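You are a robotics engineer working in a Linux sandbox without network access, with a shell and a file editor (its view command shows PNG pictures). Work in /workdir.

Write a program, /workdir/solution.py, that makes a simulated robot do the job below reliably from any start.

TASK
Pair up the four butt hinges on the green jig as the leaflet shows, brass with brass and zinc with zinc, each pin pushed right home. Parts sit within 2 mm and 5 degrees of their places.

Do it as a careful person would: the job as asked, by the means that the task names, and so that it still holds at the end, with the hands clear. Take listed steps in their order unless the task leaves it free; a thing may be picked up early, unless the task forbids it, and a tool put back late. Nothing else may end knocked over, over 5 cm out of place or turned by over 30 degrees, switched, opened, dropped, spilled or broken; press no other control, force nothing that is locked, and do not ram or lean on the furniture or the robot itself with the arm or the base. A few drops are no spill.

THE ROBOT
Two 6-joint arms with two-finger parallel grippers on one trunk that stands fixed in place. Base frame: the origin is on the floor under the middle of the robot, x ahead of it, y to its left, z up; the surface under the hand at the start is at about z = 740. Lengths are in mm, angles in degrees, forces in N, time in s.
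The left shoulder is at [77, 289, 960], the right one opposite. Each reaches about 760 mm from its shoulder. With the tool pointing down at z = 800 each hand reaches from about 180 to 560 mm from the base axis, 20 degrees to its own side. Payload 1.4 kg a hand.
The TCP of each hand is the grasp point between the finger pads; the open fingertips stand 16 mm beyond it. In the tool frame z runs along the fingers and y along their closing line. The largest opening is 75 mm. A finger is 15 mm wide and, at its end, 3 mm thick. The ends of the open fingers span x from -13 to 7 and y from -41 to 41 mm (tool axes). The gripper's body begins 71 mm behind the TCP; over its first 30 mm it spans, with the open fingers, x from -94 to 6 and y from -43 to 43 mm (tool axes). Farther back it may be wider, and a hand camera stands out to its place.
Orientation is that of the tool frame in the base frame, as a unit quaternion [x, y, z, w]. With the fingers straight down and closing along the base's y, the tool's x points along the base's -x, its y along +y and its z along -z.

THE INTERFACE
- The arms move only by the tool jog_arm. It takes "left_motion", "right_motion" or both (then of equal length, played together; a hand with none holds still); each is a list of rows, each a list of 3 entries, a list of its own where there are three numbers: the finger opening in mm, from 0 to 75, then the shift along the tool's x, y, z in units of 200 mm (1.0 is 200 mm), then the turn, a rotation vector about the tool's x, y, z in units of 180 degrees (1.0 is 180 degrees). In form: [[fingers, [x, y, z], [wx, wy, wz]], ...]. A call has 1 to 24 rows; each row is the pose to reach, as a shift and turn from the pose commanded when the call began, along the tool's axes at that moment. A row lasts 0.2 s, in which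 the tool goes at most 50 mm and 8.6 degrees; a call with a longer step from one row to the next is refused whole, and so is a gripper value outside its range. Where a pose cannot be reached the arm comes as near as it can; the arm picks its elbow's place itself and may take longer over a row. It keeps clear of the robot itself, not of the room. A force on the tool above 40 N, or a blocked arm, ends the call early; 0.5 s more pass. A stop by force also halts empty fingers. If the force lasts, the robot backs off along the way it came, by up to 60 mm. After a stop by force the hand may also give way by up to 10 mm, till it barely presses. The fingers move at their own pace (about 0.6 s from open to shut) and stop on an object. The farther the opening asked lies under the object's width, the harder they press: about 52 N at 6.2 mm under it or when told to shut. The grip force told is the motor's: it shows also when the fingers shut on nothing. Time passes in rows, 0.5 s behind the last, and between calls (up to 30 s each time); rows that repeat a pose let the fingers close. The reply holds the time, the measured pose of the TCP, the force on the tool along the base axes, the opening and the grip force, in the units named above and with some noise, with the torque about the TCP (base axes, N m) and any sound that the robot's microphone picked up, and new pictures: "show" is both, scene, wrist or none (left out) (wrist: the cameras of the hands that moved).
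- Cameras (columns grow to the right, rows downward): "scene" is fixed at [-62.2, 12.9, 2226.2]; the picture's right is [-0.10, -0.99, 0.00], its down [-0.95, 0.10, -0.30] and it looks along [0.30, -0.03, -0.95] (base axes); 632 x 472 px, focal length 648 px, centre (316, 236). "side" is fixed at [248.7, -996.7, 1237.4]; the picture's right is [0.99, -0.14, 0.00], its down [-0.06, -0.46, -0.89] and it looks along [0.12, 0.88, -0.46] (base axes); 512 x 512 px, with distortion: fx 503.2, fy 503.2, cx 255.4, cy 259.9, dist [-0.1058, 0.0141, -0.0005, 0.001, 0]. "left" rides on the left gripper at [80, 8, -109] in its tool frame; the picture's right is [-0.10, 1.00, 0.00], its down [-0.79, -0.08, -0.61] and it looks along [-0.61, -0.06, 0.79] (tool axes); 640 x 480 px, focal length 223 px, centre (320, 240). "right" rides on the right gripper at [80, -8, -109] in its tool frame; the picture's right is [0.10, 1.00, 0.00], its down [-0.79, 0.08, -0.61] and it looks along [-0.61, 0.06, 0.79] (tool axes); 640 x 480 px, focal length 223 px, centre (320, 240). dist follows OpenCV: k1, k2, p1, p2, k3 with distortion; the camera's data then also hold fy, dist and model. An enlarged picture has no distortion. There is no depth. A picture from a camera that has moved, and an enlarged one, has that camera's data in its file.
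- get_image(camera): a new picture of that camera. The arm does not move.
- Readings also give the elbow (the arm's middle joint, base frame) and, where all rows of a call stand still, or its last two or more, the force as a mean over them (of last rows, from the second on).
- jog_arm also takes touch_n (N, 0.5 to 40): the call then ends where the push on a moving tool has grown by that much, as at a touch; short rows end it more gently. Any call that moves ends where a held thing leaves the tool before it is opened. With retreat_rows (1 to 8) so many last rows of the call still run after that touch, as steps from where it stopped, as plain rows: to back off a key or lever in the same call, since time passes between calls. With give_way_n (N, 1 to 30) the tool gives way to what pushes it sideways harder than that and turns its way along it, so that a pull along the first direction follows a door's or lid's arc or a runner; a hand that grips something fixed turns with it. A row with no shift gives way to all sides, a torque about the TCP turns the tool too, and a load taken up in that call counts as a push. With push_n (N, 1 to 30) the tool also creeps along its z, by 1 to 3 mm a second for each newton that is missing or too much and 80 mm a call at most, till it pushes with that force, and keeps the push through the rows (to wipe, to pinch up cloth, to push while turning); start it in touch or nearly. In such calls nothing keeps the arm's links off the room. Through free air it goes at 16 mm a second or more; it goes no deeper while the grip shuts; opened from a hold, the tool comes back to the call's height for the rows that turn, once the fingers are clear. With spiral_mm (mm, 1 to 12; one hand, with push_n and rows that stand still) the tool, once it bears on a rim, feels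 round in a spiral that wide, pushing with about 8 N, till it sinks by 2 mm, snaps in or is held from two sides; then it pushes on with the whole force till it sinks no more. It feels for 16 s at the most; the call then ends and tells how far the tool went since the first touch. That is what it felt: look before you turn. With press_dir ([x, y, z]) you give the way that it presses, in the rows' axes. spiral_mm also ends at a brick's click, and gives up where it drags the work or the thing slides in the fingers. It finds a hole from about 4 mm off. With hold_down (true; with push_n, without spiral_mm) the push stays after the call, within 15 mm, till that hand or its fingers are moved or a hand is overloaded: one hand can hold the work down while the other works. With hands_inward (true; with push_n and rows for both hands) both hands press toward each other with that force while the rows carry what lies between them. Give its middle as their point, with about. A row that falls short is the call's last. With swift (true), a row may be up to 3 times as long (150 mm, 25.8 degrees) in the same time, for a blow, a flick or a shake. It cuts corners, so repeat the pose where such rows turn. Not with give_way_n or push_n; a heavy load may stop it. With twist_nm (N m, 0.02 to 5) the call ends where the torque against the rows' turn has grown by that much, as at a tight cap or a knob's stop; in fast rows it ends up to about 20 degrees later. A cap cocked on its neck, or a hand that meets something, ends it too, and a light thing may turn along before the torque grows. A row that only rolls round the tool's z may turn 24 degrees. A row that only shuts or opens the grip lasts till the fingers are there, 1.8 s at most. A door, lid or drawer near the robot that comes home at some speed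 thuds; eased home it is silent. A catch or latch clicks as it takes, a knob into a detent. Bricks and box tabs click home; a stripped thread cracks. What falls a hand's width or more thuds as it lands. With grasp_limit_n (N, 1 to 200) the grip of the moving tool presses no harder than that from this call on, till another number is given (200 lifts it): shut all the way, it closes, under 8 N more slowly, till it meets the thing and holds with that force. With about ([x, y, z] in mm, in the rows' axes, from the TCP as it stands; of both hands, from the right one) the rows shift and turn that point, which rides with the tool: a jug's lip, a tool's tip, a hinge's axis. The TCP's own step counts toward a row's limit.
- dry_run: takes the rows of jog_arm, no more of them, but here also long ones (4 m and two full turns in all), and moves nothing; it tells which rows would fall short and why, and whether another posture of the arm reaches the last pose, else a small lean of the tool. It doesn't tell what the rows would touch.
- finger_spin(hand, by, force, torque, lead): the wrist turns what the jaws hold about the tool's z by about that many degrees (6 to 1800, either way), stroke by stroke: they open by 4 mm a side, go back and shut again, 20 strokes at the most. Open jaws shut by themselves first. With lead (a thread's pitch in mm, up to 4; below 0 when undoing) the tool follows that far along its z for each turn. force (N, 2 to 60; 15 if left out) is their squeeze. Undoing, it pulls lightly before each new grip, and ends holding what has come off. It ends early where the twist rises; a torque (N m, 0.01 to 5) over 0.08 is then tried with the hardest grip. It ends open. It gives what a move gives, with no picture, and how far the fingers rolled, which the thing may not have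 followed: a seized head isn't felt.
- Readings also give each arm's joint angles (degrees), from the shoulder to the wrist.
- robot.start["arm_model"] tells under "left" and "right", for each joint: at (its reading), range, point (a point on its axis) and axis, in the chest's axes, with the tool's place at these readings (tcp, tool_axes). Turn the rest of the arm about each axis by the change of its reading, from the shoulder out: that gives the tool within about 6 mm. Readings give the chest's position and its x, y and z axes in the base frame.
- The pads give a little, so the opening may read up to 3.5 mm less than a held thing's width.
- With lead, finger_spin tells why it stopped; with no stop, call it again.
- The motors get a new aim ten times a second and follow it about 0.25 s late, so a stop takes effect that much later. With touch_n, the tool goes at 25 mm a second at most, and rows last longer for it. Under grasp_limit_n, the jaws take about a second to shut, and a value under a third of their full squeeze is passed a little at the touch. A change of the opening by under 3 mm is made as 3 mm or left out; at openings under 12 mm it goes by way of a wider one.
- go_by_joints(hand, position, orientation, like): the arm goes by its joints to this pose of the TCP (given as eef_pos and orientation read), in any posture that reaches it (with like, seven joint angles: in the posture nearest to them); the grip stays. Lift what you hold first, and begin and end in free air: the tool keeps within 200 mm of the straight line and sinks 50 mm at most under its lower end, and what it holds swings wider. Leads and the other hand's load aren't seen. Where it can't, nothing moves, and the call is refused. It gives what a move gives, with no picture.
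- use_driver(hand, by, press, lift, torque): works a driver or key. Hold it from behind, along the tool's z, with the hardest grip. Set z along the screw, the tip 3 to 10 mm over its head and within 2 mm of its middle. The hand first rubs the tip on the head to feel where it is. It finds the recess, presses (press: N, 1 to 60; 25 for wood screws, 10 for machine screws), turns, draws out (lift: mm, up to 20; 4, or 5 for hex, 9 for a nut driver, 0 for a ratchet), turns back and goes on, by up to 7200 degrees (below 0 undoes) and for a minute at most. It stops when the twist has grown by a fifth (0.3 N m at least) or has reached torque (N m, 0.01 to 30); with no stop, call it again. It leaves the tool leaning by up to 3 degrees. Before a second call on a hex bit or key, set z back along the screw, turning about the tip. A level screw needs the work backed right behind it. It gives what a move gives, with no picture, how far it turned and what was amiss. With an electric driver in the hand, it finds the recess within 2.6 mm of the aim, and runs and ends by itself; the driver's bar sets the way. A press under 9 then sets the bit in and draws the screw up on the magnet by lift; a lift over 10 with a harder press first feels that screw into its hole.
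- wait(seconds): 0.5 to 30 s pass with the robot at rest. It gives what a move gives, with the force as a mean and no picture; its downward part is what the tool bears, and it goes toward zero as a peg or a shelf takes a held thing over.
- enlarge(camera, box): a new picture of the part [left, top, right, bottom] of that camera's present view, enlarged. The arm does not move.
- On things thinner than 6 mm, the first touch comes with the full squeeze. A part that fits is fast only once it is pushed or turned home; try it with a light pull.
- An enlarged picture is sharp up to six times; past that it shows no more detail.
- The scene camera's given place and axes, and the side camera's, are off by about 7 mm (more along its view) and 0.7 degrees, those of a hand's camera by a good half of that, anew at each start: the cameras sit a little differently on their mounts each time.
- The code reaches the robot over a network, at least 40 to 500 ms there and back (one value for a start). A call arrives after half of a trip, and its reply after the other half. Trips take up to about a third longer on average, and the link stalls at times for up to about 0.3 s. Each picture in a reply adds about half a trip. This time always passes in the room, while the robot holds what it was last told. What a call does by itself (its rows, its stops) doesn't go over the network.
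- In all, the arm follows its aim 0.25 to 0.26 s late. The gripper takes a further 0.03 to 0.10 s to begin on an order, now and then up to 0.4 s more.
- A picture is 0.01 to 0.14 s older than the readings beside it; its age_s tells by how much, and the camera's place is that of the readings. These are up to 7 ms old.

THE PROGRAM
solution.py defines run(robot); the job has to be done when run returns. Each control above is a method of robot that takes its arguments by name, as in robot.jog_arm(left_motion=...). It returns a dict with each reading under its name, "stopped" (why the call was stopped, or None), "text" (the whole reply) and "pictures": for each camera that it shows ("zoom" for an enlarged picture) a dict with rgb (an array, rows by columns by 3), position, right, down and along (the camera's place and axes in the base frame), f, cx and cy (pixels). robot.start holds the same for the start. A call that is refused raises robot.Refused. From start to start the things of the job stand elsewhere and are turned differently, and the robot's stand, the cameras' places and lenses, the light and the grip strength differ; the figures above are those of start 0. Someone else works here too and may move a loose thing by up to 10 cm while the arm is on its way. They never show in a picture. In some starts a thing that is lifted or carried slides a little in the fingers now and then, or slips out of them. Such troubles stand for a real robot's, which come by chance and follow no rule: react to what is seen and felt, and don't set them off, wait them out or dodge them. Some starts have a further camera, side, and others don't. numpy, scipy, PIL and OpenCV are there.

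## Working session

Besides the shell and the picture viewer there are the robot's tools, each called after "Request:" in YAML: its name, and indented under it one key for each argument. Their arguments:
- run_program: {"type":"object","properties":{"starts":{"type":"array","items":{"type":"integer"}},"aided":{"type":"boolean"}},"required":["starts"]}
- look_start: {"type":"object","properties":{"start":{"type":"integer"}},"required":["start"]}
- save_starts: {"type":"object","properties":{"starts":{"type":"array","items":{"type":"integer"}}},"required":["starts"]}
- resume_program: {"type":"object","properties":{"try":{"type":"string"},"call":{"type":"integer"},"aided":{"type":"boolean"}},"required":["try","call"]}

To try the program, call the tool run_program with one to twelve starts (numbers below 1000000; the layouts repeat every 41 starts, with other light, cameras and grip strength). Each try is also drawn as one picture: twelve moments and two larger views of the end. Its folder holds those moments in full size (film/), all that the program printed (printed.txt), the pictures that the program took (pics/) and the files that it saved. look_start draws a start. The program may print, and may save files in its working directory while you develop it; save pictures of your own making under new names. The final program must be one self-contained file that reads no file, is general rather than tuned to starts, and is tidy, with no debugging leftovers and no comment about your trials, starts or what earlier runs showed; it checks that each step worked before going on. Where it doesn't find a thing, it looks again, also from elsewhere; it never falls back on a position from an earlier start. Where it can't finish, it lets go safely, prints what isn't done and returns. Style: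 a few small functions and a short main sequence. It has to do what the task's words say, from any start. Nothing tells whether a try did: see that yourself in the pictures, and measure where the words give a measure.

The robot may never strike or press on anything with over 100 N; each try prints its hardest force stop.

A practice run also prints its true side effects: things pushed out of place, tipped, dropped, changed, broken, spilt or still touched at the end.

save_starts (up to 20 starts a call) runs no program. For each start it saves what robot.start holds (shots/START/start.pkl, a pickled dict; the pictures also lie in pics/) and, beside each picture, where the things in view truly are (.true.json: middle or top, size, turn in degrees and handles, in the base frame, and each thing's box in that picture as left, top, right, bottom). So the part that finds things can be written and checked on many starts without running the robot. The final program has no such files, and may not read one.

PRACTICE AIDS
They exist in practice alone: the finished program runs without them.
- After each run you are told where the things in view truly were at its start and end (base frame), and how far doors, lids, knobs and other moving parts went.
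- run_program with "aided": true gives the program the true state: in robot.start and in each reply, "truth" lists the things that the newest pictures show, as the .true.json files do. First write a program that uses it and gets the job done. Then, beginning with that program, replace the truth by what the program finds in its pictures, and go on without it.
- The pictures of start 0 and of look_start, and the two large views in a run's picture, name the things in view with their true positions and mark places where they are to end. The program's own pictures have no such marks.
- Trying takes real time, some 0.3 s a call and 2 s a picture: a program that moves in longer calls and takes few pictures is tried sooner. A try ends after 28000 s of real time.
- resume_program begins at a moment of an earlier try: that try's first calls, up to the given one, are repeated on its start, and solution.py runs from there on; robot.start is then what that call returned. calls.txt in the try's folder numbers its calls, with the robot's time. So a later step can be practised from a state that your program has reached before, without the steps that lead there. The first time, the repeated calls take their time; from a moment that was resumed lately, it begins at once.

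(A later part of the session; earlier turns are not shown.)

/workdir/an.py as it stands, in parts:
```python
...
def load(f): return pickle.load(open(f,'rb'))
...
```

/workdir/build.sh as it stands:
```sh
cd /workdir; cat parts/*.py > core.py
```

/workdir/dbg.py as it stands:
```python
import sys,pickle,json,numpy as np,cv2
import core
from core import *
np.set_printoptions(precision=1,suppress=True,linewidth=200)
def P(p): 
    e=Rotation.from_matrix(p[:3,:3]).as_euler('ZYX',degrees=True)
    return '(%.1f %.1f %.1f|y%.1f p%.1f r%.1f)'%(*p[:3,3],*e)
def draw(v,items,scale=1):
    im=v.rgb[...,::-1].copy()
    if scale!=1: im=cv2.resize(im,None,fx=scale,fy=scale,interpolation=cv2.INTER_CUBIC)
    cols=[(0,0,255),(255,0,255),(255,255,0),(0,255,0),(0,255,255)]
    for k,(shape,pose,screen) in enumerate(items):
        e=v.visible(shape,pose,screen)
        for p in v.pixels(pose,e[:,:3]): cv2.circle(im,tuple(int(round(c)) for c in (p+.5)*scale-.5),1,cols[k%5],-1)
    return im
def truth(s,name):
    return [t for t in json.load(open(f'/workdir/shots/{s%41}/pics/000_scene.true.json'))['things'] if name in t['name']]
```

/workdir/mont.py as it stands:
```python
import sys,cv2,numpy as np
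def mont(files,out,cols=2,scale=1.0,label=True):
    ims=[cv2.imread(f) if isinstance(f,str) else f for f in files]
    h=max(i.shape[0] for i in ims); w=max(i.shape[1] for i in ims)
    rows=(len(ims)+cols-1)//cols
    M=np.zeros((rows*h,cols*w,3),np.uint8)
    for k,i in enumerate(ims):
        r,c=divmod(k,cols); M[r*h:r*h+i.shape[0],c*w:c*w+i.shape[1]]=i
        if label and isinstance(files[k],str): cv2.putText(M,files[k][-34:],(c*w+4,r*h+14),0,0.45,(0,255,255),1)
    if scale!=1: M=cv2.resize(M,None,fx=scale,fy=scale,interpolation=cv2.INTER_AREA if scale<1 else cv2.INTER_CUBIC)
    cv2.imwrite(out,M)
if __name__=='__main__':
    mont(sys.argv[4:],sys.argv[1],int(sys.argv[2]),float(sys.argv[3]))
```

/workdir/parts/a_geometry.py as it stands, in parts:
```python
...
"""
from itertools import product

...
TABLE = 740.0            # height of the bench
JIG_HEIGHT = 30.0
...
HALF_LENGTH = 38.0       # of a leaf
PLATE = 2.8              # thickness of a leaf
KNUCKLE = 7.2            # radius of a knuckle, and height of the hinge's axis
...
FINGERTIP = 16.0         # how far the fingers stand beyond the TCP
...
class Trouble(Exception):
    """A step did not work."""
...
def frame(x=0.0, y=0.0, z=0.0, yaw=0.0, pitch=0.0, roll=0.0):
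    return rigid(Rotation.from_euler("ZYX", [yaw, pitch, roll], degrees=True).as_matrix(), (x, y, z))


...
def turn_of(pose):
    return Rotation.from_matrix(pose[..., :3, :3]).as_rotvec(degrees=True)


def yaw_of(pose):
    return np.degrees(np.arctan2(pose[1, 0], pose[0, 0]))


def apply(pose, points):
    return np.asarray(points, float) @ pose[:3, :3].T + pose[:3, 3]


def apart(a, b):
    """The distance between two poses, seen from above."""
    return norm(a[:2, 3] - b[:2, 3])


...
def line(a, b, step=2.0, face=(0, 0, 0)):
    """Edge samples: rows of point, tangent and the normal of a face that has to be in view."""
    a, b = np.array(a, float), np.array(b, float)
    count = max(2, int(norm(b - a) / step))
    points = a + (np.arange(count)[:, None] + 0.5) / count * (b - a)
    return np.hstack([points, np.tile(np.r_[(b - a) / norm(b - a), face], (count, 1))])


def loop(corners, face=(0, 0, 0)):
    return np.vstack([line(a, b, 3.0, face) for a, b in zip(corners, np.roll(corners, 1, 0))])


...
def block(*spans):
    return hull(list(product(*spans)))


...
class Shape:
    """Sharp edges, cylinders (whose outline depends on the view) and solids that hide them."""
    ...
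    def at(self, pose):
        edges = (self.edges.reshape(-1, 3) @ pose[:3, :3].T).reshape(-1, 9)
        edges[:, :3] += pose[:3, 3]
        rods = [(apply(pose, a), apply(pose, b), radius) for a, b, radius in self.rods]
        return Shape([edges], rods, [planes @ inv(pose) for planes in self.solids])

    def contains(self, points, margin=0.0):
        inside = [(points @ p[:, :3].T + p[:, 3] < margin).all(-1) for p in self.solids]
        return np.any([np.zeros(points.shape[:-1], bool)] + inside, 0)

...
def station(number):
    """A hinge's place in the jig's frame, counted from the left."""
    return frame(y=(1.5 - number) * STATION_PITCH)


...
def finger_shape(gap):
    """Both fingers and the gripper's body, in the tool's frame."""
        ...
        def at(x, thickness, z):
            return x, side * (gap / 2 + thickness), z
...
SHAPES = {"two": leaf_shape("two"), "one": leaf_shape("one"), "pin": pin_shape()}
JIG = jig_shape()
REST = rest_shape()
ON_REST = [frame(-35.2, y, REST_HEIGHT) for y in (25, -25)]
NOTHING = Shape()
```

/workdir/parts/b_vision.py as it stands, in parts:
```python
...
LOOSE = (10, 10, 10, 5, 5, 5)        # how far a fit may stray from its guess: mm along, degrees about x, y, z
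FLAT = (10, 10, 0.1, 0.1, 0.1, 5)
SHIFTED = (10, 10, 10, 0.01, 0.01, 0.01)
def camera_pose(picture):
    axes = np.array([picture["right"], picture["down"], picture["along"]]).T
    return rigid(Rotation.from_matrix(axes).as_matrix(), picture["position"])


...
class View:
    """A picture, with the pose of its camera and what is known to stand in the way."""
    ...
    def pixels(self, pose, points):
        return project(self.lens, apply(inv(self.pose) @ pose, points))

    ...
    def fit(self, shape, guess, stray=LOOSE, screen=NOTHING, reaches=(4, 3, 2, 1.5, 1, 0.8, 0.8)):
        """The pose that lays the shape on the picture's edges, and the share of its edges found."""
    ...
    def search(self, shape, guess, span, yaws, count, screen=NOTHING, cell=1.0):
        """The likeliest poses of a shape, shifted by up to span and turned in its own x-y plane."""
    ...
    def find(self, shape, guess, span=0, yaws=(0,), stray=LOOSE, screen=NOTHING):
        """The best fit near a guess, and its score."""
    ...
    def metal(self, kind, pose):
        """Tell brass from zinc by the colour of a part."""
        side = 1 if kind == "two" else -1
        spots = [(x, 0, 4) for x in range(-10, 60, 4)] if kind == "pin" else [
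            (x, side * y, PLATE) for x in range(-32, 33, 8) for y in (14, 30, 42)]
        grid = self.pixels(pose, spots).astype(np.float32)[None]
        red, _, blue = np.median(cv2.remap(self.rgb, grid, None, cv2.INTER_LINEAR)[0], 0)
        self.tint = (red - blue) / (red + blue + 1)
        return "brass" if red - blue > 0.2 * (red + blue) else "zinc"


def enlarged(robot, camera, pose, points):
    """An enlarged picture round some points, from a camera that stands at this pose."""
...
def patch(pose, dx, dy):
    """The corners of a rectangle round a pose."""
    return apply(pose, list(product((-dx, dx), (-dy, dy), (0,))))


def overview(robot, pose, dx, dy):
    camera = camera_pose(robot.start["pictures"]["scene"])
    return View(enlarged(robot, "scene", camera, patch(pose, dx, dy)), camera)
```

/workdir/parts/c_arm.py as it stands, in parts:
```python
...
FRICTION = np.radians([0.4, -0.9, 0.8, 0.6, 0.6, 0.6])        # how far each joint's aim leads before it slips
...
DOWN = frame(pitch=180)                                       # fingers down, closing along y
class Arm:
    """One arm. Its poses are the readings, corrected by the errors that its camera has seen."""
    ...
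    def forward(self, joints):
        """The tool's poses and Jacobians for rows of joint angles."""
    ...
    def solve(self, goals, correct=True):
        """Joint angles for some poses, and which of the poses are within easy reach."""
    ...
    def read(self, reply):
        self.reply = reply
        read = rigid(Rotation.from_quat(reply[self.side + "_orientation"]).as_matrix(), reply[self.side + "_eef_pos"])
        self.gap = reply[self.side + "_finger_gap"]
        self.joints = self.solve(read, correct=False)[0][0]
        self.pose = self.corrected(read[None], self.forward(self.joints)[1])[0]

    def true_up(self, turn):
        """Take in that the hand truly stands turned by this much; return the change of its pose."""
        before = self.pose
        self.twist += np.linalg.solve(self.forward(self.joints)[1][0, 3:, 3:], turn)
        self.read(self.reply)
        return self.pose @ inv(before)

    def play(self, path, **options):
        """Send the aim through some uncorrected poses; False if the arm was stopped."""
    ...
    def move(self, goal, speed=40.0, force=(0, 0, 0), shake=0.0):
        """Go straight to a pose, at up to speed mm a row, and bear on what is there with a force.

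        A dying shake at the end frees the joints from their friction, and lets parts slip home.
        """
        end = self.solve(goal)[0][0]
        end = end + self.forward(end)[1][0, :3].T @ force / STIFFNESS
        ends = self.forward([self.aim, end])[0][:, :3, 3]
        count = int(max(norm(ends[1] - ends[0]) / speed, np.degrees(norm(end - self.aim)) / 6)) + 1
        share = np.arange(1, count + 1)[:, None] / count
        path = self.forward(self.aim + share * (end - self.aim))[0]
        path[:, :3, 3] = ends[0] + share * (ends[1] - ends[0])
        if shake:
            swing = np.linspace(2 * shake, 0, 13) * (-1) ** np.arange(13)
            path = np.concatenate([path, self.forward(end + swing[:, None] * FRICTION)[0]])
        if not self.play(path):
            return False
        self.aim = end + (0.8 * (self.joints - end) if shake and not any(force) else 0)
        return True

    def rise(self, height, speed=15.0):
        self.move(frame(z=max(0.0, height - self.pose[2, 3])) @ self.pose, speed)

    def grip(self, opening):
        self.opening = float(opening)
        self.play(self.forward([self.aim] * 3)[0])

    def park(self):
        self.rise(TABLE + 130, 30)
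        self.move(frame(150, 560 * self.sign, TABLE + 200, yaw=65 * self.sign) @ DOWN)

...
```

View /workdir/m.png

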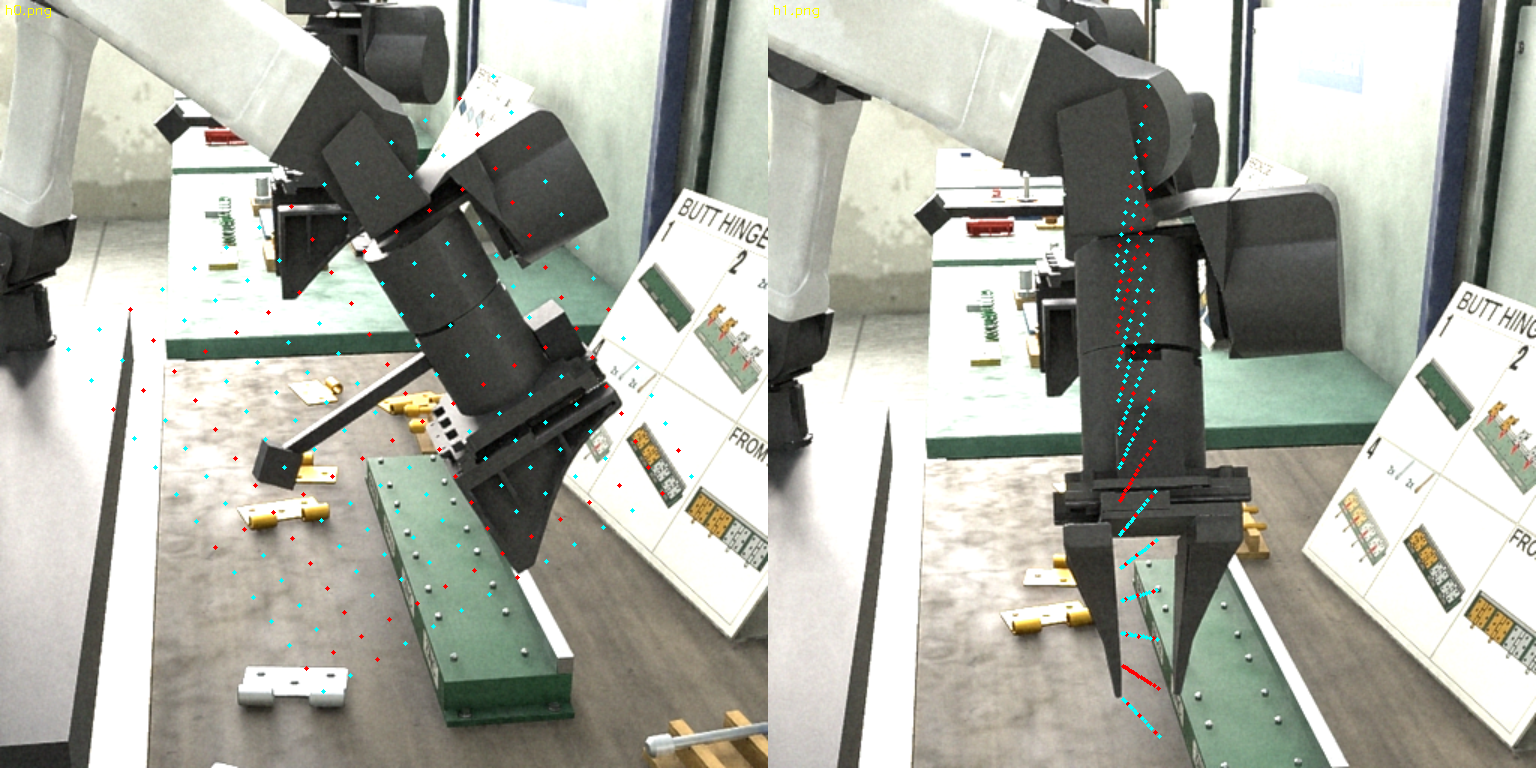

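```bash
cd /workdir
python3 - <<'E'
p='parts/b_vision.py'; s=open(p).read()
s=s.replace('''        self.tint = (red - blue) / (red + blue + 1)
        return "brass" if red - blue > 0.2 * (red + blue) else "zinc"''','''        return "brass" if red - blue > 0.12 * (red + blue) else "zinc"''')
s=s[:s.index('\n\ndef overview')]
open(p,'w').write(s)
p='parts/c_arm.py'; s=open(p).read()
old=s[s.index('        share = np.arange(1, count + 1)'):s.index('        if not self.play(path):')]
new='''        share = np.minimum(np.arange(1, count + (12 if shake else 1)) / count, 1)[:, None]
        left = np.arange(len(share))[::-1, None]
        swing = shake * np.minimum(left / 10, 1) * (left < 22) * (-1) ** left * FRICTION
        joints = self.aim + share * (end - self.aim)
        straighten = ends[0] + share * (ends[1] - ends[0]) - self.forward(joints)[0][:, :3, 3]
        path = self.forward(joints + swing)[0]
        path[:, :3, 3] += straighten
'''
s=s.replace(old,new).replace("np.degrees(norm(end - self.aim)) / 6)","np.degrees(norm(end - self.aim)) / (4 if shake else 6.5))")
open(p,'w').write(s)
E
cat > parts/d_bench.py <<'E'


# ---------------------------------------------------------------- the bench

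MIDDLE = {"two": frame(y=19.5), "one": frame(y=-19.5), "pin": frame(30), "rest": frame()}
HOME = {"two": frame(), "one": frame(), "pin": frame(-HALF_LENGTH, 0, KNUCKLE)}       # in a station's frame
FULL_REST = REST + SHAPES["pin"].at(ON_REST[0]) + SHAPES["pin"].at(ON_REST[1])
TRUNK = Shape(solids=[block((-200, 170), (-460, 460), (TABLE, 900))])
Part = namedtuple("Part", "kind pose score")


class Bench:
    """What is known of the work: the jig, the parts that sit on it, and the loose ones."""

    def __init__(self, robot):
        self.robot, self.camera = robot, camera_pose(robot.start["pictures"]["scene"])
        self.fitted, self.loose = set(), []
        guess = frame(490, 0, TABLE + JIG_HEIGHT)
        view = self.look(guess, 200, 400)
        starts = view.search(JIG, guess, 170, np.arange(-10, 11), 4, cell=2.0)
        self.jig, score = max((view.find(JIG, start, stray=LEVEL) for start in starts), key=lambda fit: fit[1])
        if score < 0.3:
            raise Trouble("the jig is not in sight")

    def look(self, pose, dx, dy):
        return View(enlarged(self.robot, "scene", self.camera, patch(pose, dx, dy)), self.camera)

    def work(self):
        """The jig with the parts on it, in its own frame."""
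        return sum((SHAPES[kind].at(station(number) @ HOME[kind]) for kind, number in self.fitted), JIG)

    def survey(self, sign):
        """Find the leaves and the rest on one side of the bench."""
        area = frame(self.jig[0, 3], self.jig[1, 3] + 270 * sign, TABLE)
        view, found = self.look(area, 290, 330), []
        for kind, shape in (("two", SHAPES["two"]), ("one", SHAPES["one"]), ("rest", FULL_REST)):
            for start in view.search(shape, area, 330, np.arange(0, 360, 6), 6, cell=2.0):
                found.append(Part(kind, *view.find(shape, start, stray=FLAT)))
        self.loose = []
        for part in sorted(found, key=lambda part: -part.score):
            if part.score > (0.35 if part.kind == "rest" else 0.5) and self.is_free(centre(part), 40, 0):
                self.loose.append(part)
        return view

    def is_free(self, spot, room, off_jig, but=None):
        x, y = apply(inv(self.jig), spot[:3, 3])[:2]
        return (abs(x - 8) > 46 + off_jig or abs(y) > 225 + off_jig) and all(
            apart(spot, centre(part)) > room + 20 * (part.kind == "rest") for part in self.loose if part is not but)

    def obstacles(self, part):
        others = [(FULL_REST if other.kind == "rest" else SHAPES[other.kind]).at(other.pose)
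                  for other in self.loose if apart(centre(other), centre(part)) > 50]
        return sum(others, self.work().at(self.jig) + TRUNK)


def centre(part):
    return part.pose @ MIDDLE[part.kind]


def calibrate(arm, bench):
    """Over the jig, learn where the hand's camera sits and how the hand truly stands."""
    spot = station(1.5 - 1.5 * arm.sign)
    arm.opening = OPEN
    arm.move(bench.jig @ spot @ frame(0, 0, 90, pitch=-15) @ DOWN)
    arm.move(bench.jig @ spot @ frame(-25, 0, 50, pitch=-15) @ DOWN, shake=1.5)
    view = arm.look(apply(arm.pose, list(product((-30, 10), (-35, 35), (-25, 20)))))
    view.screen = NOTHING
    fingers, score = view.find(finger_shape(arm.gap), arm.pose, stray=SHIFTED)
    log("fingers", inv(arm.pose) @ fingers, score, view=view, items=[(finger_shape(arm.gap), fingers)])
    if score > 0.35:
        arm.mount = inv(fingers) @ arm.pose @ arm.mount
    view = arm.look(patch(bench.jig @ spot @ frame(y=-30 * arm.sign), 70, 120))
    guesses = [frame(z=dz) @ bench.jig for dz in (-12, 0, 12)]
    seen, score = max((view.find(JIG, guess, 45, range(-6, 7, 2)) for guess in guesses), key=lambda fit: fit[1])
    log("jig", seen, score, view=view, items=[(JIG, seen)])
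    if score < 0.4:
        raise Trouble(f"the {arm.side} hand does not see the jig")
    arm.jig = arm.true_up(np.radians(turn_of(bench.jig @ inv(seen)))) @ seen
    arm.park()


# ---------------------------------------------------------------- planning a grasp

OPEN = 28.0                 # the fingers' opening round a knuckle or a pin's head
HAND = np.array([(x, side * y, z) for side in (1, -1) for x, y, z in (
    (6, 17, 16), (-7, 17, 16), (6, 20, 3), (-17, 18, 3), (6, 22, -10), (-27, 20, -10), (6, 30, -28), (-45, 24, -28),
    (6, 40, -45), (-62, 30, -45), (12, 48, -62), (-94, 48, -62), (75, 20, -100), (105, 20, -115))])


def grasps(kind):
    """Ways to hold a part, as the tool's poses in its frame, and how awkward each is."""
    poses, costs = [], []
    spots = {"two": (24, -25), "one": (0,), "pin": (0,)}[kind]
    for spot, flip, tilt, roll in product(spots, (0, 180), range(0, 45, 5), (0, 6, -6, 12, -12)):
        depth = 5.5 if kind == "pin" else KNUCKLE - PLATE - 8.5 * abs(np.sin(np.radians(roll)))
        inset = (depth - 6 * np.sin(np.radians(tilt))) / np.cos(np.radians(tilt))
        axis = frame(tilt / 6 - 12) if kind == "pin" else frame(spot, 0, KNUCKLE)
        poses.append(axis @ frame(roll=roll) @ frame(yaw=flip, pitch=-tilt) @ DOWN @ frame(z=inset - FINGERTIP))
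        costs.append(((tilt - 15) / 12) ** 2 + (roll / 5) ** 2 + (spot * (flip - 90) > 0))
    return np.array(poses), np.array(costs)


def strain(arm, tools, obstacles=NOTHING):
    """How hard it is to come down to each of the tool's poses; infinite where it can't be done."""
    joints, low = arm.solve(tools)
    high = arm.solve(frame(z=45) @ tools)[1]
    points = np.einsum("nij,kj->nki", tools[:, :3, :3], HAND) + tools[:, None, :3, 3]
    clear = ~obstacles.contains(points, 3.0).any(1)
    return np.where(low & high & clear, (np.maximum(0, 50 - np.degrees(joints[:, 2])) / 15) ** 2, np.inf)


def plan(arm, bench, part, home):
    """The best grasp on a part, and where to lay it: at its home (None), or first down on the bench."""
    holds, costs = grasps(part.kind)
    obstacles = bench.obstacles(part)
    taking, fitting = costs + strain(arm, part.pose @ holds, obstacles), strain(arm, home @ holds)
    direct = taking + fitting
    best = (direct.min(), holds[direct.argmin()], None)
    if part.kind != "pin" and best[0] > 5 + (costs + fitting).min():
        first, second = np.argsort(taking)[:12], np.argsort(costs + fitting)[:12]
        spots = [frame(*centre(part)[:3, 3])] + [
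            frame(bench.jig[0, 3] + x, bench.jig[1, 3] + y * arm.sign, TABLE)
            for x in (-100, -140, -180, -50, 0) for y in range(80, 460, 40)]
        spots = [spot for spot in spots if spot[0, 3] > 285 and bench.is_free(spot, 92, 48, part)]
        for spot in sorted(spots, key=lambda spot: apart(spot, centre(part)))[:14]:
            lays = np.array([spot @ frame(yaw=yaw) @ inv(MIDDLE[part.kind]) for yaw in range(0, 360, 20)])
            tools = (lays[:, None] @ holds[np.r_[first, second]]).reshape(-1, 4, 4)
            both = strain(arm, tools, obstacles).reshape(len(lays), 2, -1) + (taking[first], (costs + fitting)[second])
            total = both.min(2).sum(1) + 3 + apart(spot, centre(part)) / 100
            total += [(yaw_of(lay) / 120) ** 2 for lay in lays]
            if total.min() < best[0]:
                best = (total.min(), holds[first[both[total.argmin(), 0].argmin()]], lays[total.argmin()])
    if not np.isfinite(best[0]):
        raise Trouble("there is no way to grasp it")
    log("plan", best)
    return best[1:]
E
cat > parts/e_job.py <<'E'


# ---------------------------------------------------------------- handling the parts

def locate(arm, kind, guess, span):
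    """Find a loose part with the hand's camera."""
    view = arm.look(patch(guess @ MIDDLE[kind], 42 + span, 32 + span))
    pose, score = view.find(SHAPES[kind], guess, span, (-6, -3, 0, 3, 6))
    log("locate", pose, score, view=view, items=[(SHAPES[kind], pose)])
    if score < 0.45:
        raise Trouble("the part is not where it was")
    return pose


def pick(arm, part, hold):
    """Take a part with this grasp and lift it; return its pose in the hand."""
    arm.opening = OPEN
    arm.travel(frame(z=45) @ part.pose @ hold)
    pose = locate(arm, part.kind, part.pose, 22)
    arm.move(frame(z=16) @ pose @ hold, shake=1.5)
    pose = locate(arm, part.kind, pose, 6)
    arm.move(pose @ hold, 3.0, force=(0, 0, 0 if part.kind == "pin" else -1.0), shake=1.0)
    log("down", inv(pose @ hold) @ arm.pose)
    arm.grip(0)
    log("gripped", arm.gap, inv(pose @ hold) @ arm.pose)
    arm.move(frame(z=55) @ pose @ hold, 8.0)
    return in_hand(arm, part.kind, inv(hold))


def in_hand(arm, kind, held, view=None):
    """The pose of the held part in the hand."""
    if not 6 < arm.gap < 16:
        raise Trouble("the part is not in the fingers")
    guess = arm.pose @ held
    view = view or arm.look(patch(guess @ MIDDLE[kind], 50, 40))
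    pose, score = view.find(SHAPES[kind], guess, 5, (-3, 0, 3))
    log("held", inv(guess) @ pose, score, view=view, items=[(SHAPES[kind], pose)])
    if score < 0.35:
        raise Trouble("the part does not sit right in the fingers")
    return inv(arm.pose) @ pose


def observe(arm, bench, kind, number, held, span=0):
    """From one picture: the part's home, and its pose in the hand."""
    view = arm.look(patch(arm.jig @ station(number), 55, 85))
    held = in_hand(arm, kind, held, view)
    screen = SHAPES[kind].at(arm.pose @ held)
    arm.jig, score = view.find(bench.work(), arm.jig, span, screen=screen)
    home = arm.jig @ station(number) @ HOME[kind]
    log("observe", inv(home) @ arm.pose @ held, score, arm.jig, view=view, items=[(bench.work(), arm.jig, screen), (SHAPES[kind], arm.pose @ held)])
    return home, held


def offset(a, b):
    """How far one pose of a part lies from another: mm along, and degrees about, its axes."""
    return np.abs(np.r_[(inv(a) @ b)[:3, 3], turn_of(inv(a) @ b)])


def steer(arm, bench, kind, number, held, before):
    """Bring the held part, by sight, to a pose just before its home."""
    arm.move(arm.jig @ station(number) @ HOME[kind] @ before @ inv(held), shake=1.5)
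    for _ in range(5):
        home, held = observe(arm, bench, kind, number, held, 10)
        if (offset(home @ before, arm.pose @ held) < (0.8, 0.8, 2.0, 1.5, 1.5, 1.0)).all():
            break
        arm.move(home @ before @ inv(held), shake=1.5)
    return home, held


def let_go(arm, height=45):
    arm.grip(OPEN - 4)
    arm.move(frame(z=height) @ arm.pose, 10.0)


def lay_down(arm, kind, held, pose):
    arm.travel(frame(z=30) @ pose @ inv(held))
    arm.move(pose @ inv(in_hand(arm, kind, held)), 4.0, force=(0, 0, -3.0))
    let_go(arm)


def seat_leaf(arm, bench, kind, number, held):
    """Lower a leaf onto its pegs."""
    arm.travel(arm.jig @ station(number) @ frame(z=35) @ inv(held))
    for _ in range(4):
        home, held = steer(arm, bench, kind, number, held, frame(z=10 if kind == "two" else 18))
        arm.move(home @ inv(held), 2.0, force=(0, 0, -2.5), shake=1.2)
        home, held = observe(arm, bench, kind, number, held)
        if (offset(home, arm.pose @ held) < (1.2, 1.2, 1.5, 3, 3, 1.5)).all():
            return let_go(arm)
        arm.move(home @ frame(z=20) @ inv(held), 4.0)
    raise Trouble("the leaf does not go onto its pegs")


def choose(bench, arm, kind, metal):
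    view = bench.survey(arm.sign)
    log("survey", *[(part.kind, part.pose, round(part.score, 2)) for part in bench.loose])
    if kind == "pin":
        parts = []
        for rest in (part for part in bench.loose if part.kind == "rest"):
            view = bench.look(rest.pose, 70, 70)
            pose, score = view.find(FULL_REST, rest.pose, 10, (-3, 0, 3), FLAT)
            parts += [Part(kind, *view.find(SHAPES[kind], pose @ seat, stray=FLAT)) for seat in ON_REST if score > 0.4]
    else:
        parts = [part for part in bench.loose if part.kind == kind]
    parts = [part for part in parts if part.score > 0.5 and view.metal(kind, part.pose) == metal]
    if not parts:
        raise Trouble("no such part is in sight")
    return min(parts, key=lambda part: apart(part.pose, bench.jig))


def fit_part(arm, bench, kind, number, metal):
    part = choose(bench, arm, kind, metal)
    for _ in range(3):
        hold, lay = plan(arm, bench, part, arm.jig @ station(number) @ HOME[kind])
        held = pick(arm, part, hold)
        if lay is None:
            break
        lay_down(arm, kind, held, lay)
        bench.loose.remove(part)
        part = part._replace(pose=lay)
        bench.loose.append(part)
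    (seat_pin if kind == "pin" else seat_leaf)(arm, bench, kind, number, held)
    bench.fitted.add((kind, number))
    arm.park()


def seat_pin(arm, bench, kind, number, held):
    raise Trouble("todo")


def prepare(robot):
    arms = [Arm(robot, "left"), Arm(robot, "right")]
    for arm in arms:
        arm.park()
    bench = Bench(robot)
    for arm in arms:
        calibrate(arm, bench)
    shift = frame(*((arms[0].jig + arms[1].jig) / 2 - bench.jig)[:3, 3])
    bench.jig, bench.camera = shift @ bench.jig, shift @ bench.camera
    return arms, bench
E
python3 - <<'E'
p='/workdir/parts/a_geometry.py'; s=open(p).read()
s=s.replace("from itertools import product","from collections import namedtuple\nfrom itertools import product")
open(p,'w').write(s)
p='/workdir/parts/b_vision.py'; s=open(p).read()
s=s.replace("FLAT = (","LEVEL = (10, 10, 20, 0.1, 0.1, 5)\nFLAT = (")
open(p,'w').write(s)
p='/workdir/parts/c_arm.py'; s=open(p).read()
s=s.replace('''    def grip(self''','''    def travel(self, goal):
        """Go to a pose over the top of the things on the bench."""
        height = max(goal[2, 3], TABLE + 75)
        if self.pose[2, 3] < height - 15:
            self.rise(height)
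        self.move(frame(z=height - goal[2, 3]) @ goal, 30.0)
        self.move(goal, 15.0)

    def grip(self''')
open(p,'w').write(s)
E
sh build.sh
cat >> dbg.py <<'E'
import time,os
STATE={'n':0,'t0':time.time(),'robot':None,'pics':True,'keep':True}
def fmt(x):
    if isinstance(x,np.ndarray) and x.shape==(4,4): return P(x)
    if isinstance(x,(tuple,list)): return '['+' '.join(fmt(y) for y in x)+']'
    if isinstance(x,(float,np.floating)): return '%.2f'%x
    return str(x)
def log(name,*a,view=None,items=()):
    tag=''
    if view is not None:
        STATE['n']+=1; tag='#%d'%STATE['n']
        items=[(i[0],i[1],i[2] if len(i)>2 else NOTHING) for i in items]
        if STATE['pics']: cv2.imwrite('v%03d.jpg'%STATE['n'],draw(view,items))
        if STATE['keep']: pickle.dump((name,cv2.imencode('.png',view.rgb)[1],view.lens,view.pose,view.screen,items),open('v%03d.pkl'%STATE['n'],'wb'))
    r=STATE['robot']
    print('%4.0f c%d'%(r.t,r.n) if r else '',name,tag,*[fmt(x) for x in a])
def loadview(f):
    name,png,lens,pose,screen,items=pickle.load(open(f,'rb'))
    v=View(dict(rgb=cv2.imdecode(png,-1),f=lens[0,0],cx=lens[0,2]+.5,cy=lens[1,2]+.5),pose,screen); return name,v,items
core.log=log
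class Spy:
    def __init__(s,robot): s.r=robot; s.t=0; s.n=0; STATE['robot']=s; sys.stdout=open('out.txt','w',buffering=1)
    def __getattr__(s,k):
        v=getattr(s.r,k)
        if k in('start','Refused'): return v
        def f(**kw):
            r=v(**kw); s.n+=1; s.t=r.get('time_s',s.t) or s.t
            if r.get('stopped'): print('   STOP',r['stopped'])
            return r
        return f
E
cat > solution.py <<'E'
import sys,pickle; sys.path.insert(0,'/workdir')
from dbg import *
def run(robot):
    robot=Spy(robot)
    arms,bench=prepare(robot)
    for kind,n in(('two',0),('one',0)):
        try: fit_part(arms[n//2],bench,kind,n,('brass','zinc')[n//2])
        except Trouble as e: print('TROUBLE',e); break
    print('real',time.time()-STATE['t0'])
E
cat > t4.py <<'E'
from dbg import *
class R:
    def __init__(s,n):
        s.d=pickle.load(open(f'runs/008_start{n}/survey.pkl','rb')); s.start=s.d['start']; s.q=['jig','left','right']
    def enlarge(s,**k): return {'pictures':{'zoom':s.d[s.q.pop(0)]}}
core.log=lambda *a,**k: STATE.update(last=a)
for n in map(int,sys.argv[1:]):
    r=R(n); b=Bench(r); print(n,P(b.jig))
    sh=frame(z=770-b.jig[2,3]); b.jig=sh@b.jig; b.camera=sh@b.camera
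    for side in('left','right'):
        a=Arm(r,side); t=time.time(); v=b.survey(a.sign); print(' survey %.1fs'%(time.time()-t),[p.kind+'%.2f'%p.score for p in b.loose])
        for p in b.loose:
            if p.kind=='rest': ps=[Part('pin',p.pose@s,1) for s in ON_REST]
            elif v.metal(p.kind,p.pose)!=('brass' if a.sign>0 else 'zinc'): continue
            else: ps=[p]
            for p in ps:
                o=[]
                for st in((0,1) if a.sign>0 else (3,2)):
                    t=time.time()
                    try:
                        h,lay=plan(a,b,p,b.jig@station(st)@HOME[p.kind]); e=Rotation.from_matrix((h@inv(DOWN))[:3,:3]).as_euler('XZY',degrees=True)
                        c=STATE['last'][1][0]; k=np.argmin(np.abs(grasps(p.kind)[0]-h).sum((1,2)))
                        o.append('c%.1f x%d flip%d t%d r%d'%(c,h[0,3],k//45%2,k//5%9*5,(0,6,-6,12,-12)[k%5])+('' if lay is None else ' lay(%d,%d,%d) %.1fs'%(lay[0,3],lay[1,3],yaw_of(lay),time.time()-t)))
                    except Trouble: o.append('NONE')
                print('  ',p.kind,'(%d,%d,%d)'%(*p.pose[:2,3],yaw_of(p.pose)),' | '.join(o))
E
python3 t4.py 0 2 9
```

```text
0 (442.3 -49.4 767.8|y-0.1 p0.0 r0.0)
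 survey 4.8s ['one0.82', 'one0.80', 'two0.70', 'two0.69', 'rest0.64']
   one (343,222,-9) c0.0 x-3 flip0 t15 r0 | c0.0 x-3 flip0 t15 r0
   one (403,457,-76) c0.0 x-3 flip0 t15 r0 | c0.0 x-3 flip0 t15 r0
   two (320,81,12) c0.0 x20 flip0 t15 r0 | c0.0 x20 flip0 t15 r0
   two (496,377,18) c0.0 x20 flip0 t15 r0 | c0.0 x20 flip0 t15 r0
   pin (481,303,-2) c0.0 x-12 flip0 t15 r0 | c0.0 x-12 flip0 t15 r0
   pin (479,253,-2) c0.0 x-12 flip0 t15 r0 | c0.0 x-12 flip0 t15 r0
 survey 4.9s ['one0.77', 'two0.76', 'one0.75', 'two0.73', 'rest0.63']
   one (253,-357,151) NONE | NONE
   two (298,-229,-9) c0.0 x20 flip0 t15 r0 | c0.0 x20 flip0 t15 r0
   one (344,-516,46) c0.0 x-3 flip0 t15 r0 | c0.0 x-3 flip0 t15 r0
   two (353,-404,-70) c0.0 x20 flip0 t15 r0 | c0.0 x20 flip0 t15 r0
   pin (536,-350,7) c0.0 x-12 flip0 t15 r0 | c0.0 x-12 flip0 t15 r0
   pin (543,-400,7) c0.0 x-12 flip0 t15 r0 | c0.0 x-12 flip0 t15 r0
2 (534.8 -19.1 771.9|y0.3 p-0.1 r-0.1)
 survey 4.9s ['one0.79', 'one0.77', 'two0.74', 'two0.72', 'rest0.69']
   one (383,139,96) c3.2 x3 flip1 t15 r0 lay(385,151,59) 0.9s | c3.4 x3 flip1 t15 r0 lay(385,151,59) 0.9s
   one (351,261,83) c0.0 x-3 flip0 t15 r0 | c0.2 x-4 flip0 t20 r0
   two (462,233,-53) c0.0 x20 flip0 t15 r0 | c0.7 x18 flip0 t25 r0
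   two (512,366,132) c3.4 x-22 flip1 t10 r0 lay(481,343,-59) 0.9s | c4.1 x-22 flip1 t10 r0 lay(481,343,-59) 0.9s
   pin (682,299,21) c2.9 x-13 flip0 t35 r0 | c2.9 x-13 flip0 t35 r0
   pin (700,252,21) c4.8 x-14 flip0 t40 r0 | c4.8 x-14 flip0 t40 r0
 survey 5.0s ['one0.82', 'two0.72', 'one0.72', 'two0.64', 'rest0.60']
   one (383,-135,-156) c3.2 x3 flip1 t15 r0 lay(392,-107,-59) 0.9s | c3.3 x3 flip1 t15 r0 lay(392,-107,-59) 0.9s
   two (425,-311,-160) c3.4 x-22 flip1 t10 r0 lay(449,-339,59) 0.9s | c3.6 x-22 flip1 t10 r0 lay(449,-339,59) 0.9s
   one (410,-431,-85) c0.0 x-3 flip0 t15 r0 | c0.0 x-3 flip0 t15 r0
   two (533,-497,97) c3.6 x-21 flip1 t15 r0 lay(530,-510,59) 0.6s | c3.7 x-21 flip1 t15 r0 lay(530,-510,59) 0.6s
   pin (597,-327,-13) c0.0 x-12 flip0 t15 r0 | c0.0 x-12 flip0 t15 r0
   pin (585,-375,-13) c0.0 x-12 flip0 t15 r0 | c0.0 x-12 flip0 t15 r0
9 (531.3 -64.7 751.1|y0.5 p0.0 r-0.1)
 survey 5.1s ['one0.81', 'two0.79', 'one0.77', 'two0.71', 'rest0.57']
   one (368,379,-32) c0.0 x-3 flip0 t15 r0 | c0.7 x-5 flip0 t25 r0
   two (515,369,179) c3.6 x-21 flip1 t15 r0 lay(534,346,80) 1.0s | c4.6 x-21 flip1 t15 r0 lay(534,346,80) 0.9s
   one (418,32,-111) c0.0 x-3 flip0 t15 r0 | c0.7 x-5 flip0 t25 r0
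   two (493,234,-5) c0.2 x19 flip0 t20 r0 | c1.2 x-29 flip0 t20 r0
   pin (592,314,16) c0.0 x-12 flip0 t15 r0 | c0.0 x-12 flip0 t15 r0
   pin (606,266,16) c0.2 x-12 flip0 t20 r0 | c0.2 x-12 flip0 t20 r0
 survey 5.1s ['two0.79', 'one0.79', 'one0.70', 'two0.64', 'rest0.62']
   two (505,-375,-19) c0.0 x20 flip0 t15 r0 | c0.0 x20 flip0 t15 r0
   one (388,-277,-39) c0.0 x-3 flip0 t15 r0 | c0.0 x-3 flip0 t15 r0
   one (390,-476,-9) c0.0 x-3 flip0 t15 r0 | c0.0 x-3 flip0 t15 r0
   two (508,-449,113) c3.2 x-21 flip1 t15 r0 lay(507,-466,59) 0.8s | c3.3 x-21 flip1 t15 r0 lay(507,-466,59) 0.8s
   pin (627,-357,-19) c0.5 x-12 flip0 t20 r0 | c0.5 x-12 flip0 t20 r0
   pin (610,-404,-19) c0.2 x-12 flip0 t20 r0 | c0.2 x-12 flip0 t20 r0
```

```bash
cd /workdir; cat > t3.py <<'E'
from dbg import *
from mont import mont
ims=[]
for s,c in((0,'scene'),(1,'scene'),(2,'scene'),(0,'side'),(6,'scene'),(7,'scene')):
    st=pickle.load(open(f'shots/{s}/start.pkl','rb')); p=st['pictures'][c]
    v=View(p,camera_pose(p)); im=cv2.convertScaleAbs(p['rgb'][...,::-1].copy(),alpha=1.5)
    for z,col in((890,(0,0,255)),(790,(255,255,0))):
        for q in v.pixels(np.eye(4),loop([(150,-440,z),(150,440,z),(-100,440,z),(-100,-440,z)])[::6,:3]): cv2.circle(im,(int(q[0]),int(q[1])),1,col,-1)
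    ims.append(im)
mont(ims,'m.png',3,0.85)
E
python3 t3.py
```

```text
(no output)
```

View /workdir/m.png

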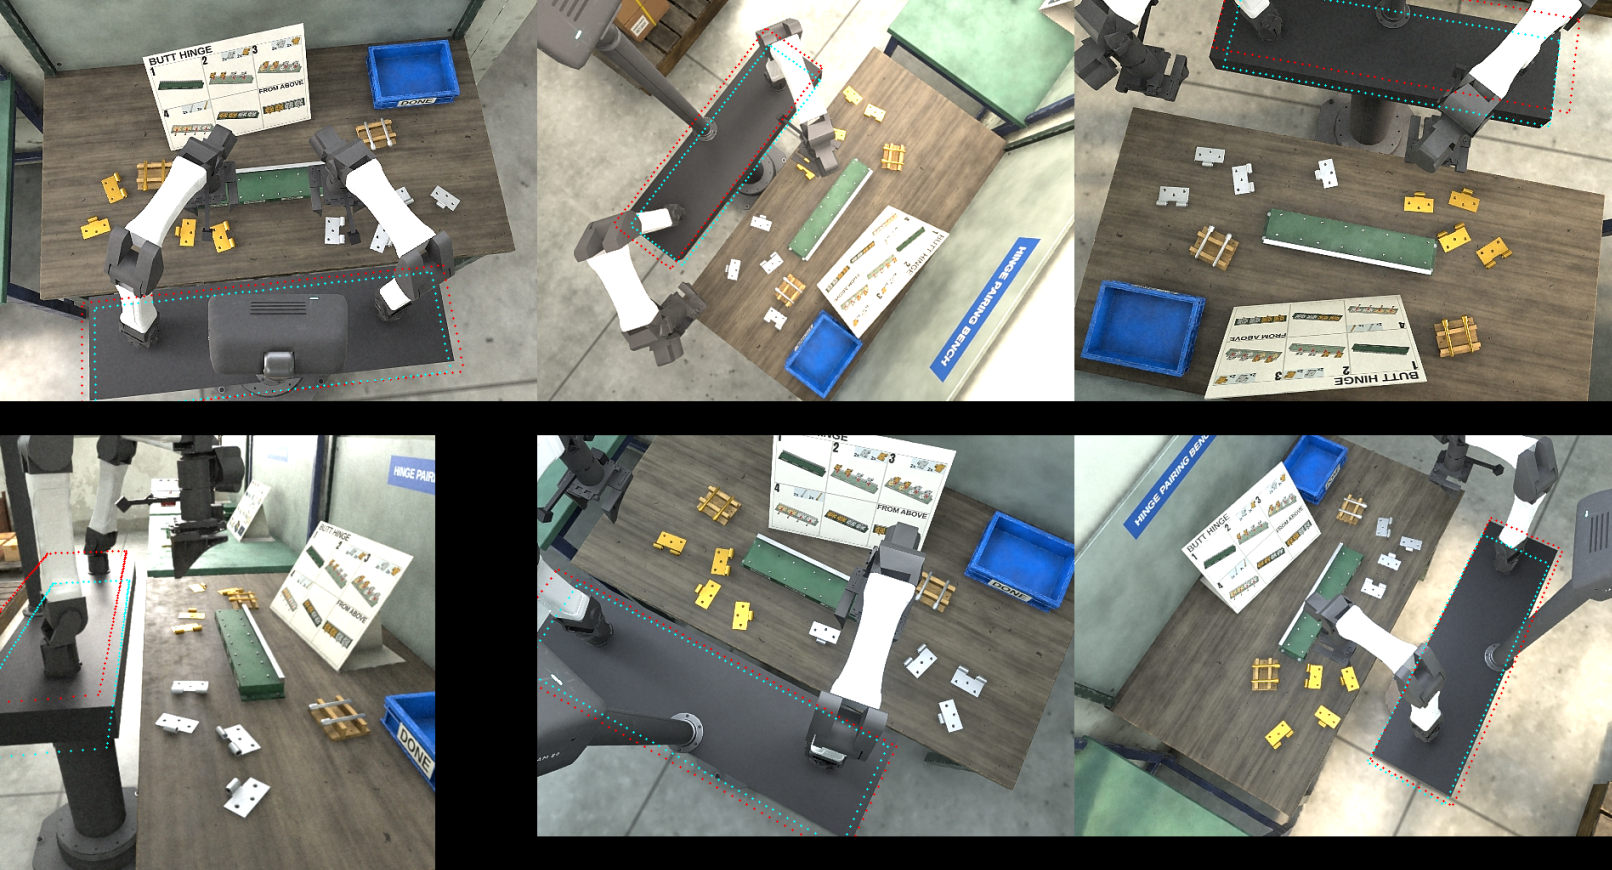

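```bash
cd /workdir; cat > t3.py <<'E'
from dbg import *
V=[]
for s in range(20):
    st=pickle.load(open(f'shots/{s}/start.pkl','rb'))
    for c in('scene','side'):
        if c in st['pictures']:
            p=st['pictures'][c]; cam=camera_pose(p)
            T=[t for t in json.load(open(f'shots/{s}/pics/000_{c}.true.json'))['things'] if 'leaf' in t['name'] and 'leaflet' not in t['name']]
            v=View(p,cam)
            if not T or c=='side': continue
            d=np.mean([np.reshape(t['box'],(2,2)).mean(0)-.5-v.pixels(np.eye(4),[t['centre']])[0] for t in T],0); v.lens[:2,2]+=d
            V.append(v)
def sc(a,b):
    e=line(a,b,8); t=[]
    for v in V:
        q=v.pixels(np.eye(4),e[:,:3]).astype(np.float32)[None]; d=q[0,-1]-q[0,0]; n=d[::-1]*(-1,1)/norm(d)
        g=sum(cv2.remap(s,q,None,cv2.INTER_LINEAR)*k for s,k in zip(v.slopes,n))[0]
        t.append(np.minimum(norm(g,axis=1),8).mean())
    return np.mean(t)
r=sorted([(round(sc((x,-400,z),(x,400,z)),2),x,z) for x in range(140,200,4) for z in range(740,900,8)],reverse=True); print(r[:10])
r=sorted([(round(sc((-80,y,z),(150,y,z))+sc((-80,-y,z),(150,-y,z)),2),y,z) for y in range(420,490,4) for z in range(740,900,8)],reverse=True); print(r[:10])
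E
python3 t3.py
```

```text
Traceback (most recent call last):
  File "/workdir/t3.py", line 11, in <module>
    d=np.mean([np.reshape(t['box'],(2,2)).mean(0)-.5-v.pixels(np.eye(4),[t['centre']])[0] for t in T],0); v.lens[:2,2]+=d
                          ~^^^^^^^
KeyError: 'box'
```

```bash
cd /workdir; sed -i "s/if 'leaf' in t\['name'\] and/if 'box' in t and 'leaf' in t['name'] and/" t3.py; python3 t3.py
```

```text
[(np.float64(5.92), 164, 860), (np.float64(5.58), 168, 812), (np.float64(5.46), 164, 868), (np.float64(5.45), 168, 804), (np.float64(5.4), 168, 868), (np.float64(5.37), 164, 796), (np.float64(5.35), 164, 804), (np.float64(5.11), 168, 876), (np.float64(4.92), 168, 820), (np.float64(4.88), 160, 852)]
[(np.float64(9.62), 432, 860), (np.float64(8.87), 428, 868), (np.float64(8.54), 428, 876), (np.float64(8.45), 432, 852), (np.float64(8.38), 436, 852), (np.float64(8.29), 436, 844), (np.float64(8.16), 428, 860), (np.float64(8.15), 432, 868), (np.float64(8.1), 424, 884), (np.float64(7.68), 440, 836)]
```

```bash
cd /workdir
python3 - <<'E'
p='/workdir/parts/d_bench.py'; s=open(p).read()
s=s.replace("block((-200, 170), (-460, 460), (TABLE, 900))","block((-200, 172), (-440, 440), (TABLE, 870))")
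s=s.replace("range(0, 45, 5)","range(-10, 45, 5)").replace("6 * np.sin(np.radians(tilt))","6 * np.sin(np.radians(abs(tilt)))")
open(p,'w').write(s)
E
sed -i 's#k//45%2,k//5%9\*5#k//55%2,k//5%11*5-10#' t4.py; sh build.sh; python3 t4.py 0 1 3 4 5 6 7 8 10 11 | grep -v "c0\..*| c0\." | cut -c1-150
```

```text
0 (442.3 -49.4 767.8|y-0.1 p0.0 r0.0)
 survey 4.9s ['one0.82', 'one0.80', 'two0.70', 'two0.69', 'rest0.64']
 survey 4.8s ['one0.77', 'two0.76', 'one0.75', 'two0.73', 'rest0.63']
   one (253,-357,151) c5.2 x0 flip1 t0 r0 lay(285,-319,59) 0.2s | c5.2 x0 flip1 t0 r0 lay(285,-319,59) 0.2s
1 (464.9 57.9 763.0|y-0.7 p-0.0 r-0.0)
 survey 4.8s ['one0.80', 'one0.76', 'two0.73', 'two0.71', 'rest0.55']
   one (322,293,-157) c3.4 x3 flip1 t15 r0 lay(295,315,80) 0.8s | c3.4 x3 flip1 t15 r0 lay(295,315,80) 0.7s
   one (272,463,171) c5.0 x3 flip1 t15 r0 lay(431,387,-59) 0.2s | c5.0 x3 flip1 t15 r0 lay(431,387,-59) 0.2s
 survey 4.8s ['one0.82', 'one0.78', 'two0.72', 'two0.65', 'rest0.46']
   one (277,-124,18) c1.6 x0 flip0 t0 r0 | c5.0 x0 flip0 t0 r0 lay(324,-122,0) 0.7s
   one (282,-367,115) c3.2 x3 flip1 t15 r0 lay(283,-348,59) 0.7s | c3.2 x3 flip1 t15 r0 lay(283,-348,59) 0.7s
   two (391,-242,-104) c0.2 x21 flip0 t10 r0 | c3.2 x21 flip0 t10 r0 lay(410,-267,0) 0.8s
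   pin (570,-316,177) NONE | NONE
   pin (572,-266,177) NONE | NONE
3 (428.2 -111.3 761.8|y0.4 p0.0 r-0.1)
 survey 4.9s ['one0.78', 'one0.77', 'two0.74', 'two0.72', 'rest0.63', 'rest0.38']
   one (239,245,129) c5.2 x0 flip1 t0 r0 lay(271,258,59) 0.4s | c5.2 x0 flip1 t0 r0 lay(271,258,59) 0.4s
   one (265,33,-164) c1.6 x-2 flip0 t10 r-6 | c1.6 x-2 flip0 t10 r-6
   pin (541,-39,-174) NONE | NONE
   pin (537,10,-174) NONE | NONE
 survey 5.1s ['one0.76', 'one0.74', 'two0.73', 'two0.70', 'rest0.52']
   one (260,-384,36) c1.6 x0 flip0 t0 r0 | c1.6 x0 flip0 t0 r0
4 (489.0 -61.9 763.0|y-0.4 p-0.1 r0.0)
 survey 4.9s ['one0.81', 'one0.80', 'two0.77', 'two0.74', 'rest0.65']
 survey 4.8s ['one0.78', 'one0.71', 'two0.70', 'two0.65', 'rest0.52']
5 (476.3 38.9 762.6|y0.1 p-0.1 r0.0)
 survey 4.8s ['one0.82', 'one0.80', 'two0.80', 'two0.72', 'rest0.58']
   one (352,134,-167) c3.2 x3 flip1 t15 r0 lay(331,163,59) 0.9s | c3.2 x3 flip1 t15 r0 lay(331,163,59) 0.9s
   pin (622,414,-30) c1.1 x-13 flip0 t25 r0 | c1.1 x-13 flip0 t25 r0
 survey 4.8s ['one0.80', 'one0.78', 'two0.73', 'two0.71', 'rest0.49']
   one (349,-92,161) c3.1 x3 flip1 t15 r0 lay(367,-59,-40) 0.9s | c3.1 x3 flip1 t15 r0 lay(367,-59,-40) 0.9s
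   one (294,-322,5) c0.7 x-1 flip0 t5 r0 | c2.2 x-1 flip0 t5 r6
   two (431,-321,176) c3.4 x-22 flip1 t10 r0 lay(447,-351,59) 0.6s | c3.4 x-22 flip1 t10 r0 lay(447,-351,59) 0.6s
6 (443.7 -108.3 757.9|y0.4 p0.0 r-0.0)
 survey 4.6s ['one0.82', 'one0.81', 'two0.78', 'two0.72', 'rest0.58']
   one (292,179,-1) c0.7 x-1 flip0 t5 r0 | c3.8 x-1 flip0 t5 r0 lay(304,174,-40) 0.3s
 survey 5.0s ['one0.79', 'one0.79', 'two0.69', 'two0.64', 'rest0.60']
   two (395,-413,161) c3.2 x-21 flip1 t15 r0 lay(405,-441,59) 0.9s | c3.2 x-21 flip1 t15 r0 lay(405,-441,59) 0.9s
   two (418,-565,86) c3.1 x-21 flip1 t15 r0 lay(411,-579,40) 0.7s | c3.1 x-21 flip1 t15 r0 lay(411,-579,40) 0.7s
7 (523.2 34.8 771.1|y0.1 p0.0 r-0.0)
 survey 5.0s ['one0.82', 'one0.79', 'two0.71', 'two0.67', 'rest0.58', 'rest0.39']
   two (412,500,-109) c3.2 x-21 flip1 t15 r0 lay(414,484,-59) 1.0s | c3.3 x-21 flip1 t15 r0 lay(414,484,-59) 1.0s
   two (447,288,113) c1.3 x22 flip0 t5 r0 | c3.5 x-21 flip1 t15 r0 lay(449,277,80) 1.0s
   pin (783,-32,59) NONE | NONE
   pin (826,-57,59) NONE | NONE
 survey 4.5s ['one0.79', 'one0.78', 'two0.71', 'two0.71', 'rest0.52']
   one (400,-239,-175) c3.2 x3 flip1 t15 r0 lay(415,-209,-59) 0.6s | c3.4 x3 flip1 t15 r0 lay(415,-209,-59) 0.6s
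8 (442.2 106.1 740.1|y0.5 p-0.1 r0.0)
 survey 5.1s ['one0.80', 'one0.77', 'two0.75', 'two0.65', 'rest0.53']
   one (294,501,-134) c3.3 x3 flip1 t15 r0 lay(314,520,-40) 0.4s | c3.3 x3 flip1 t15 r0 lay(314,520,-40) 0.4s
   two (321,218,-172) c3.2 x-21 flip1 t15 r0 lay(340,189,59) 0.4s | c3.2 x-21 flip1 t15 r0 lay(340,189,59) 0.5s
 survey 4.8s ['one0.76', 'two0.74', 'one0.73', 'two0.73', 'rest0.55']
   one (312,-34,-173) c3.1 x3 flip1 t15 r0 lay(323,0,-40) 0.5s | c3.1 x3 flip1 t15 r0 lay(323,0,-40) 0.5s
10 (432.7 43.8 761.9|y-0.0 p0.0 r-0.1)
 survey 4.2s ['one0.86', 'one0.84', 'two0.77', 'two0.76', 'rest0.57']
   two (381,485,-171) c3.2 x-21 flip1 t15 r0 lay(367,456,-59) 0.4s | c3.2 x-21 flip1 t15 r0 lay(367,456,-59) 0.4s
 survey 4.9s ['one0.83', 'one0.80', 'two0.77', 'two0.70', 'rest0.51']
   one (329,-442,-155) c3.2 x3 flip1 t15 r0 lay(304,-415,59) 0.3s | c3.2 x3 flip1 t15 r0 lay(304,-415,59) 0.3s
   two (299,-117,-162) c3.1 x-21 flip1 t15 r0 lay(293,-151,-40) 0.6s | c3.1 x-21 flip1 t15 r0 lay(293,-151,-40) 0.6s
11 (480.2 89.5 763.1|y0.6 p-0.1 r-0.1)
 survey 4.7s ['one0.76', 'one0.72', 'two0.70', 'two0.69', 'rest0.65']
   one (313,477,-91) c3.1 x3 flip1 t15 r0 lay(306,493,-40) 0.6s | c3.1 x3 flip1 t15 r0 lay(306,493,-40) 0.6s
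 survey 5.0s ['one0.71', 'one0.70', 'two0.60', 'two0.59', 'rest0.55']
```

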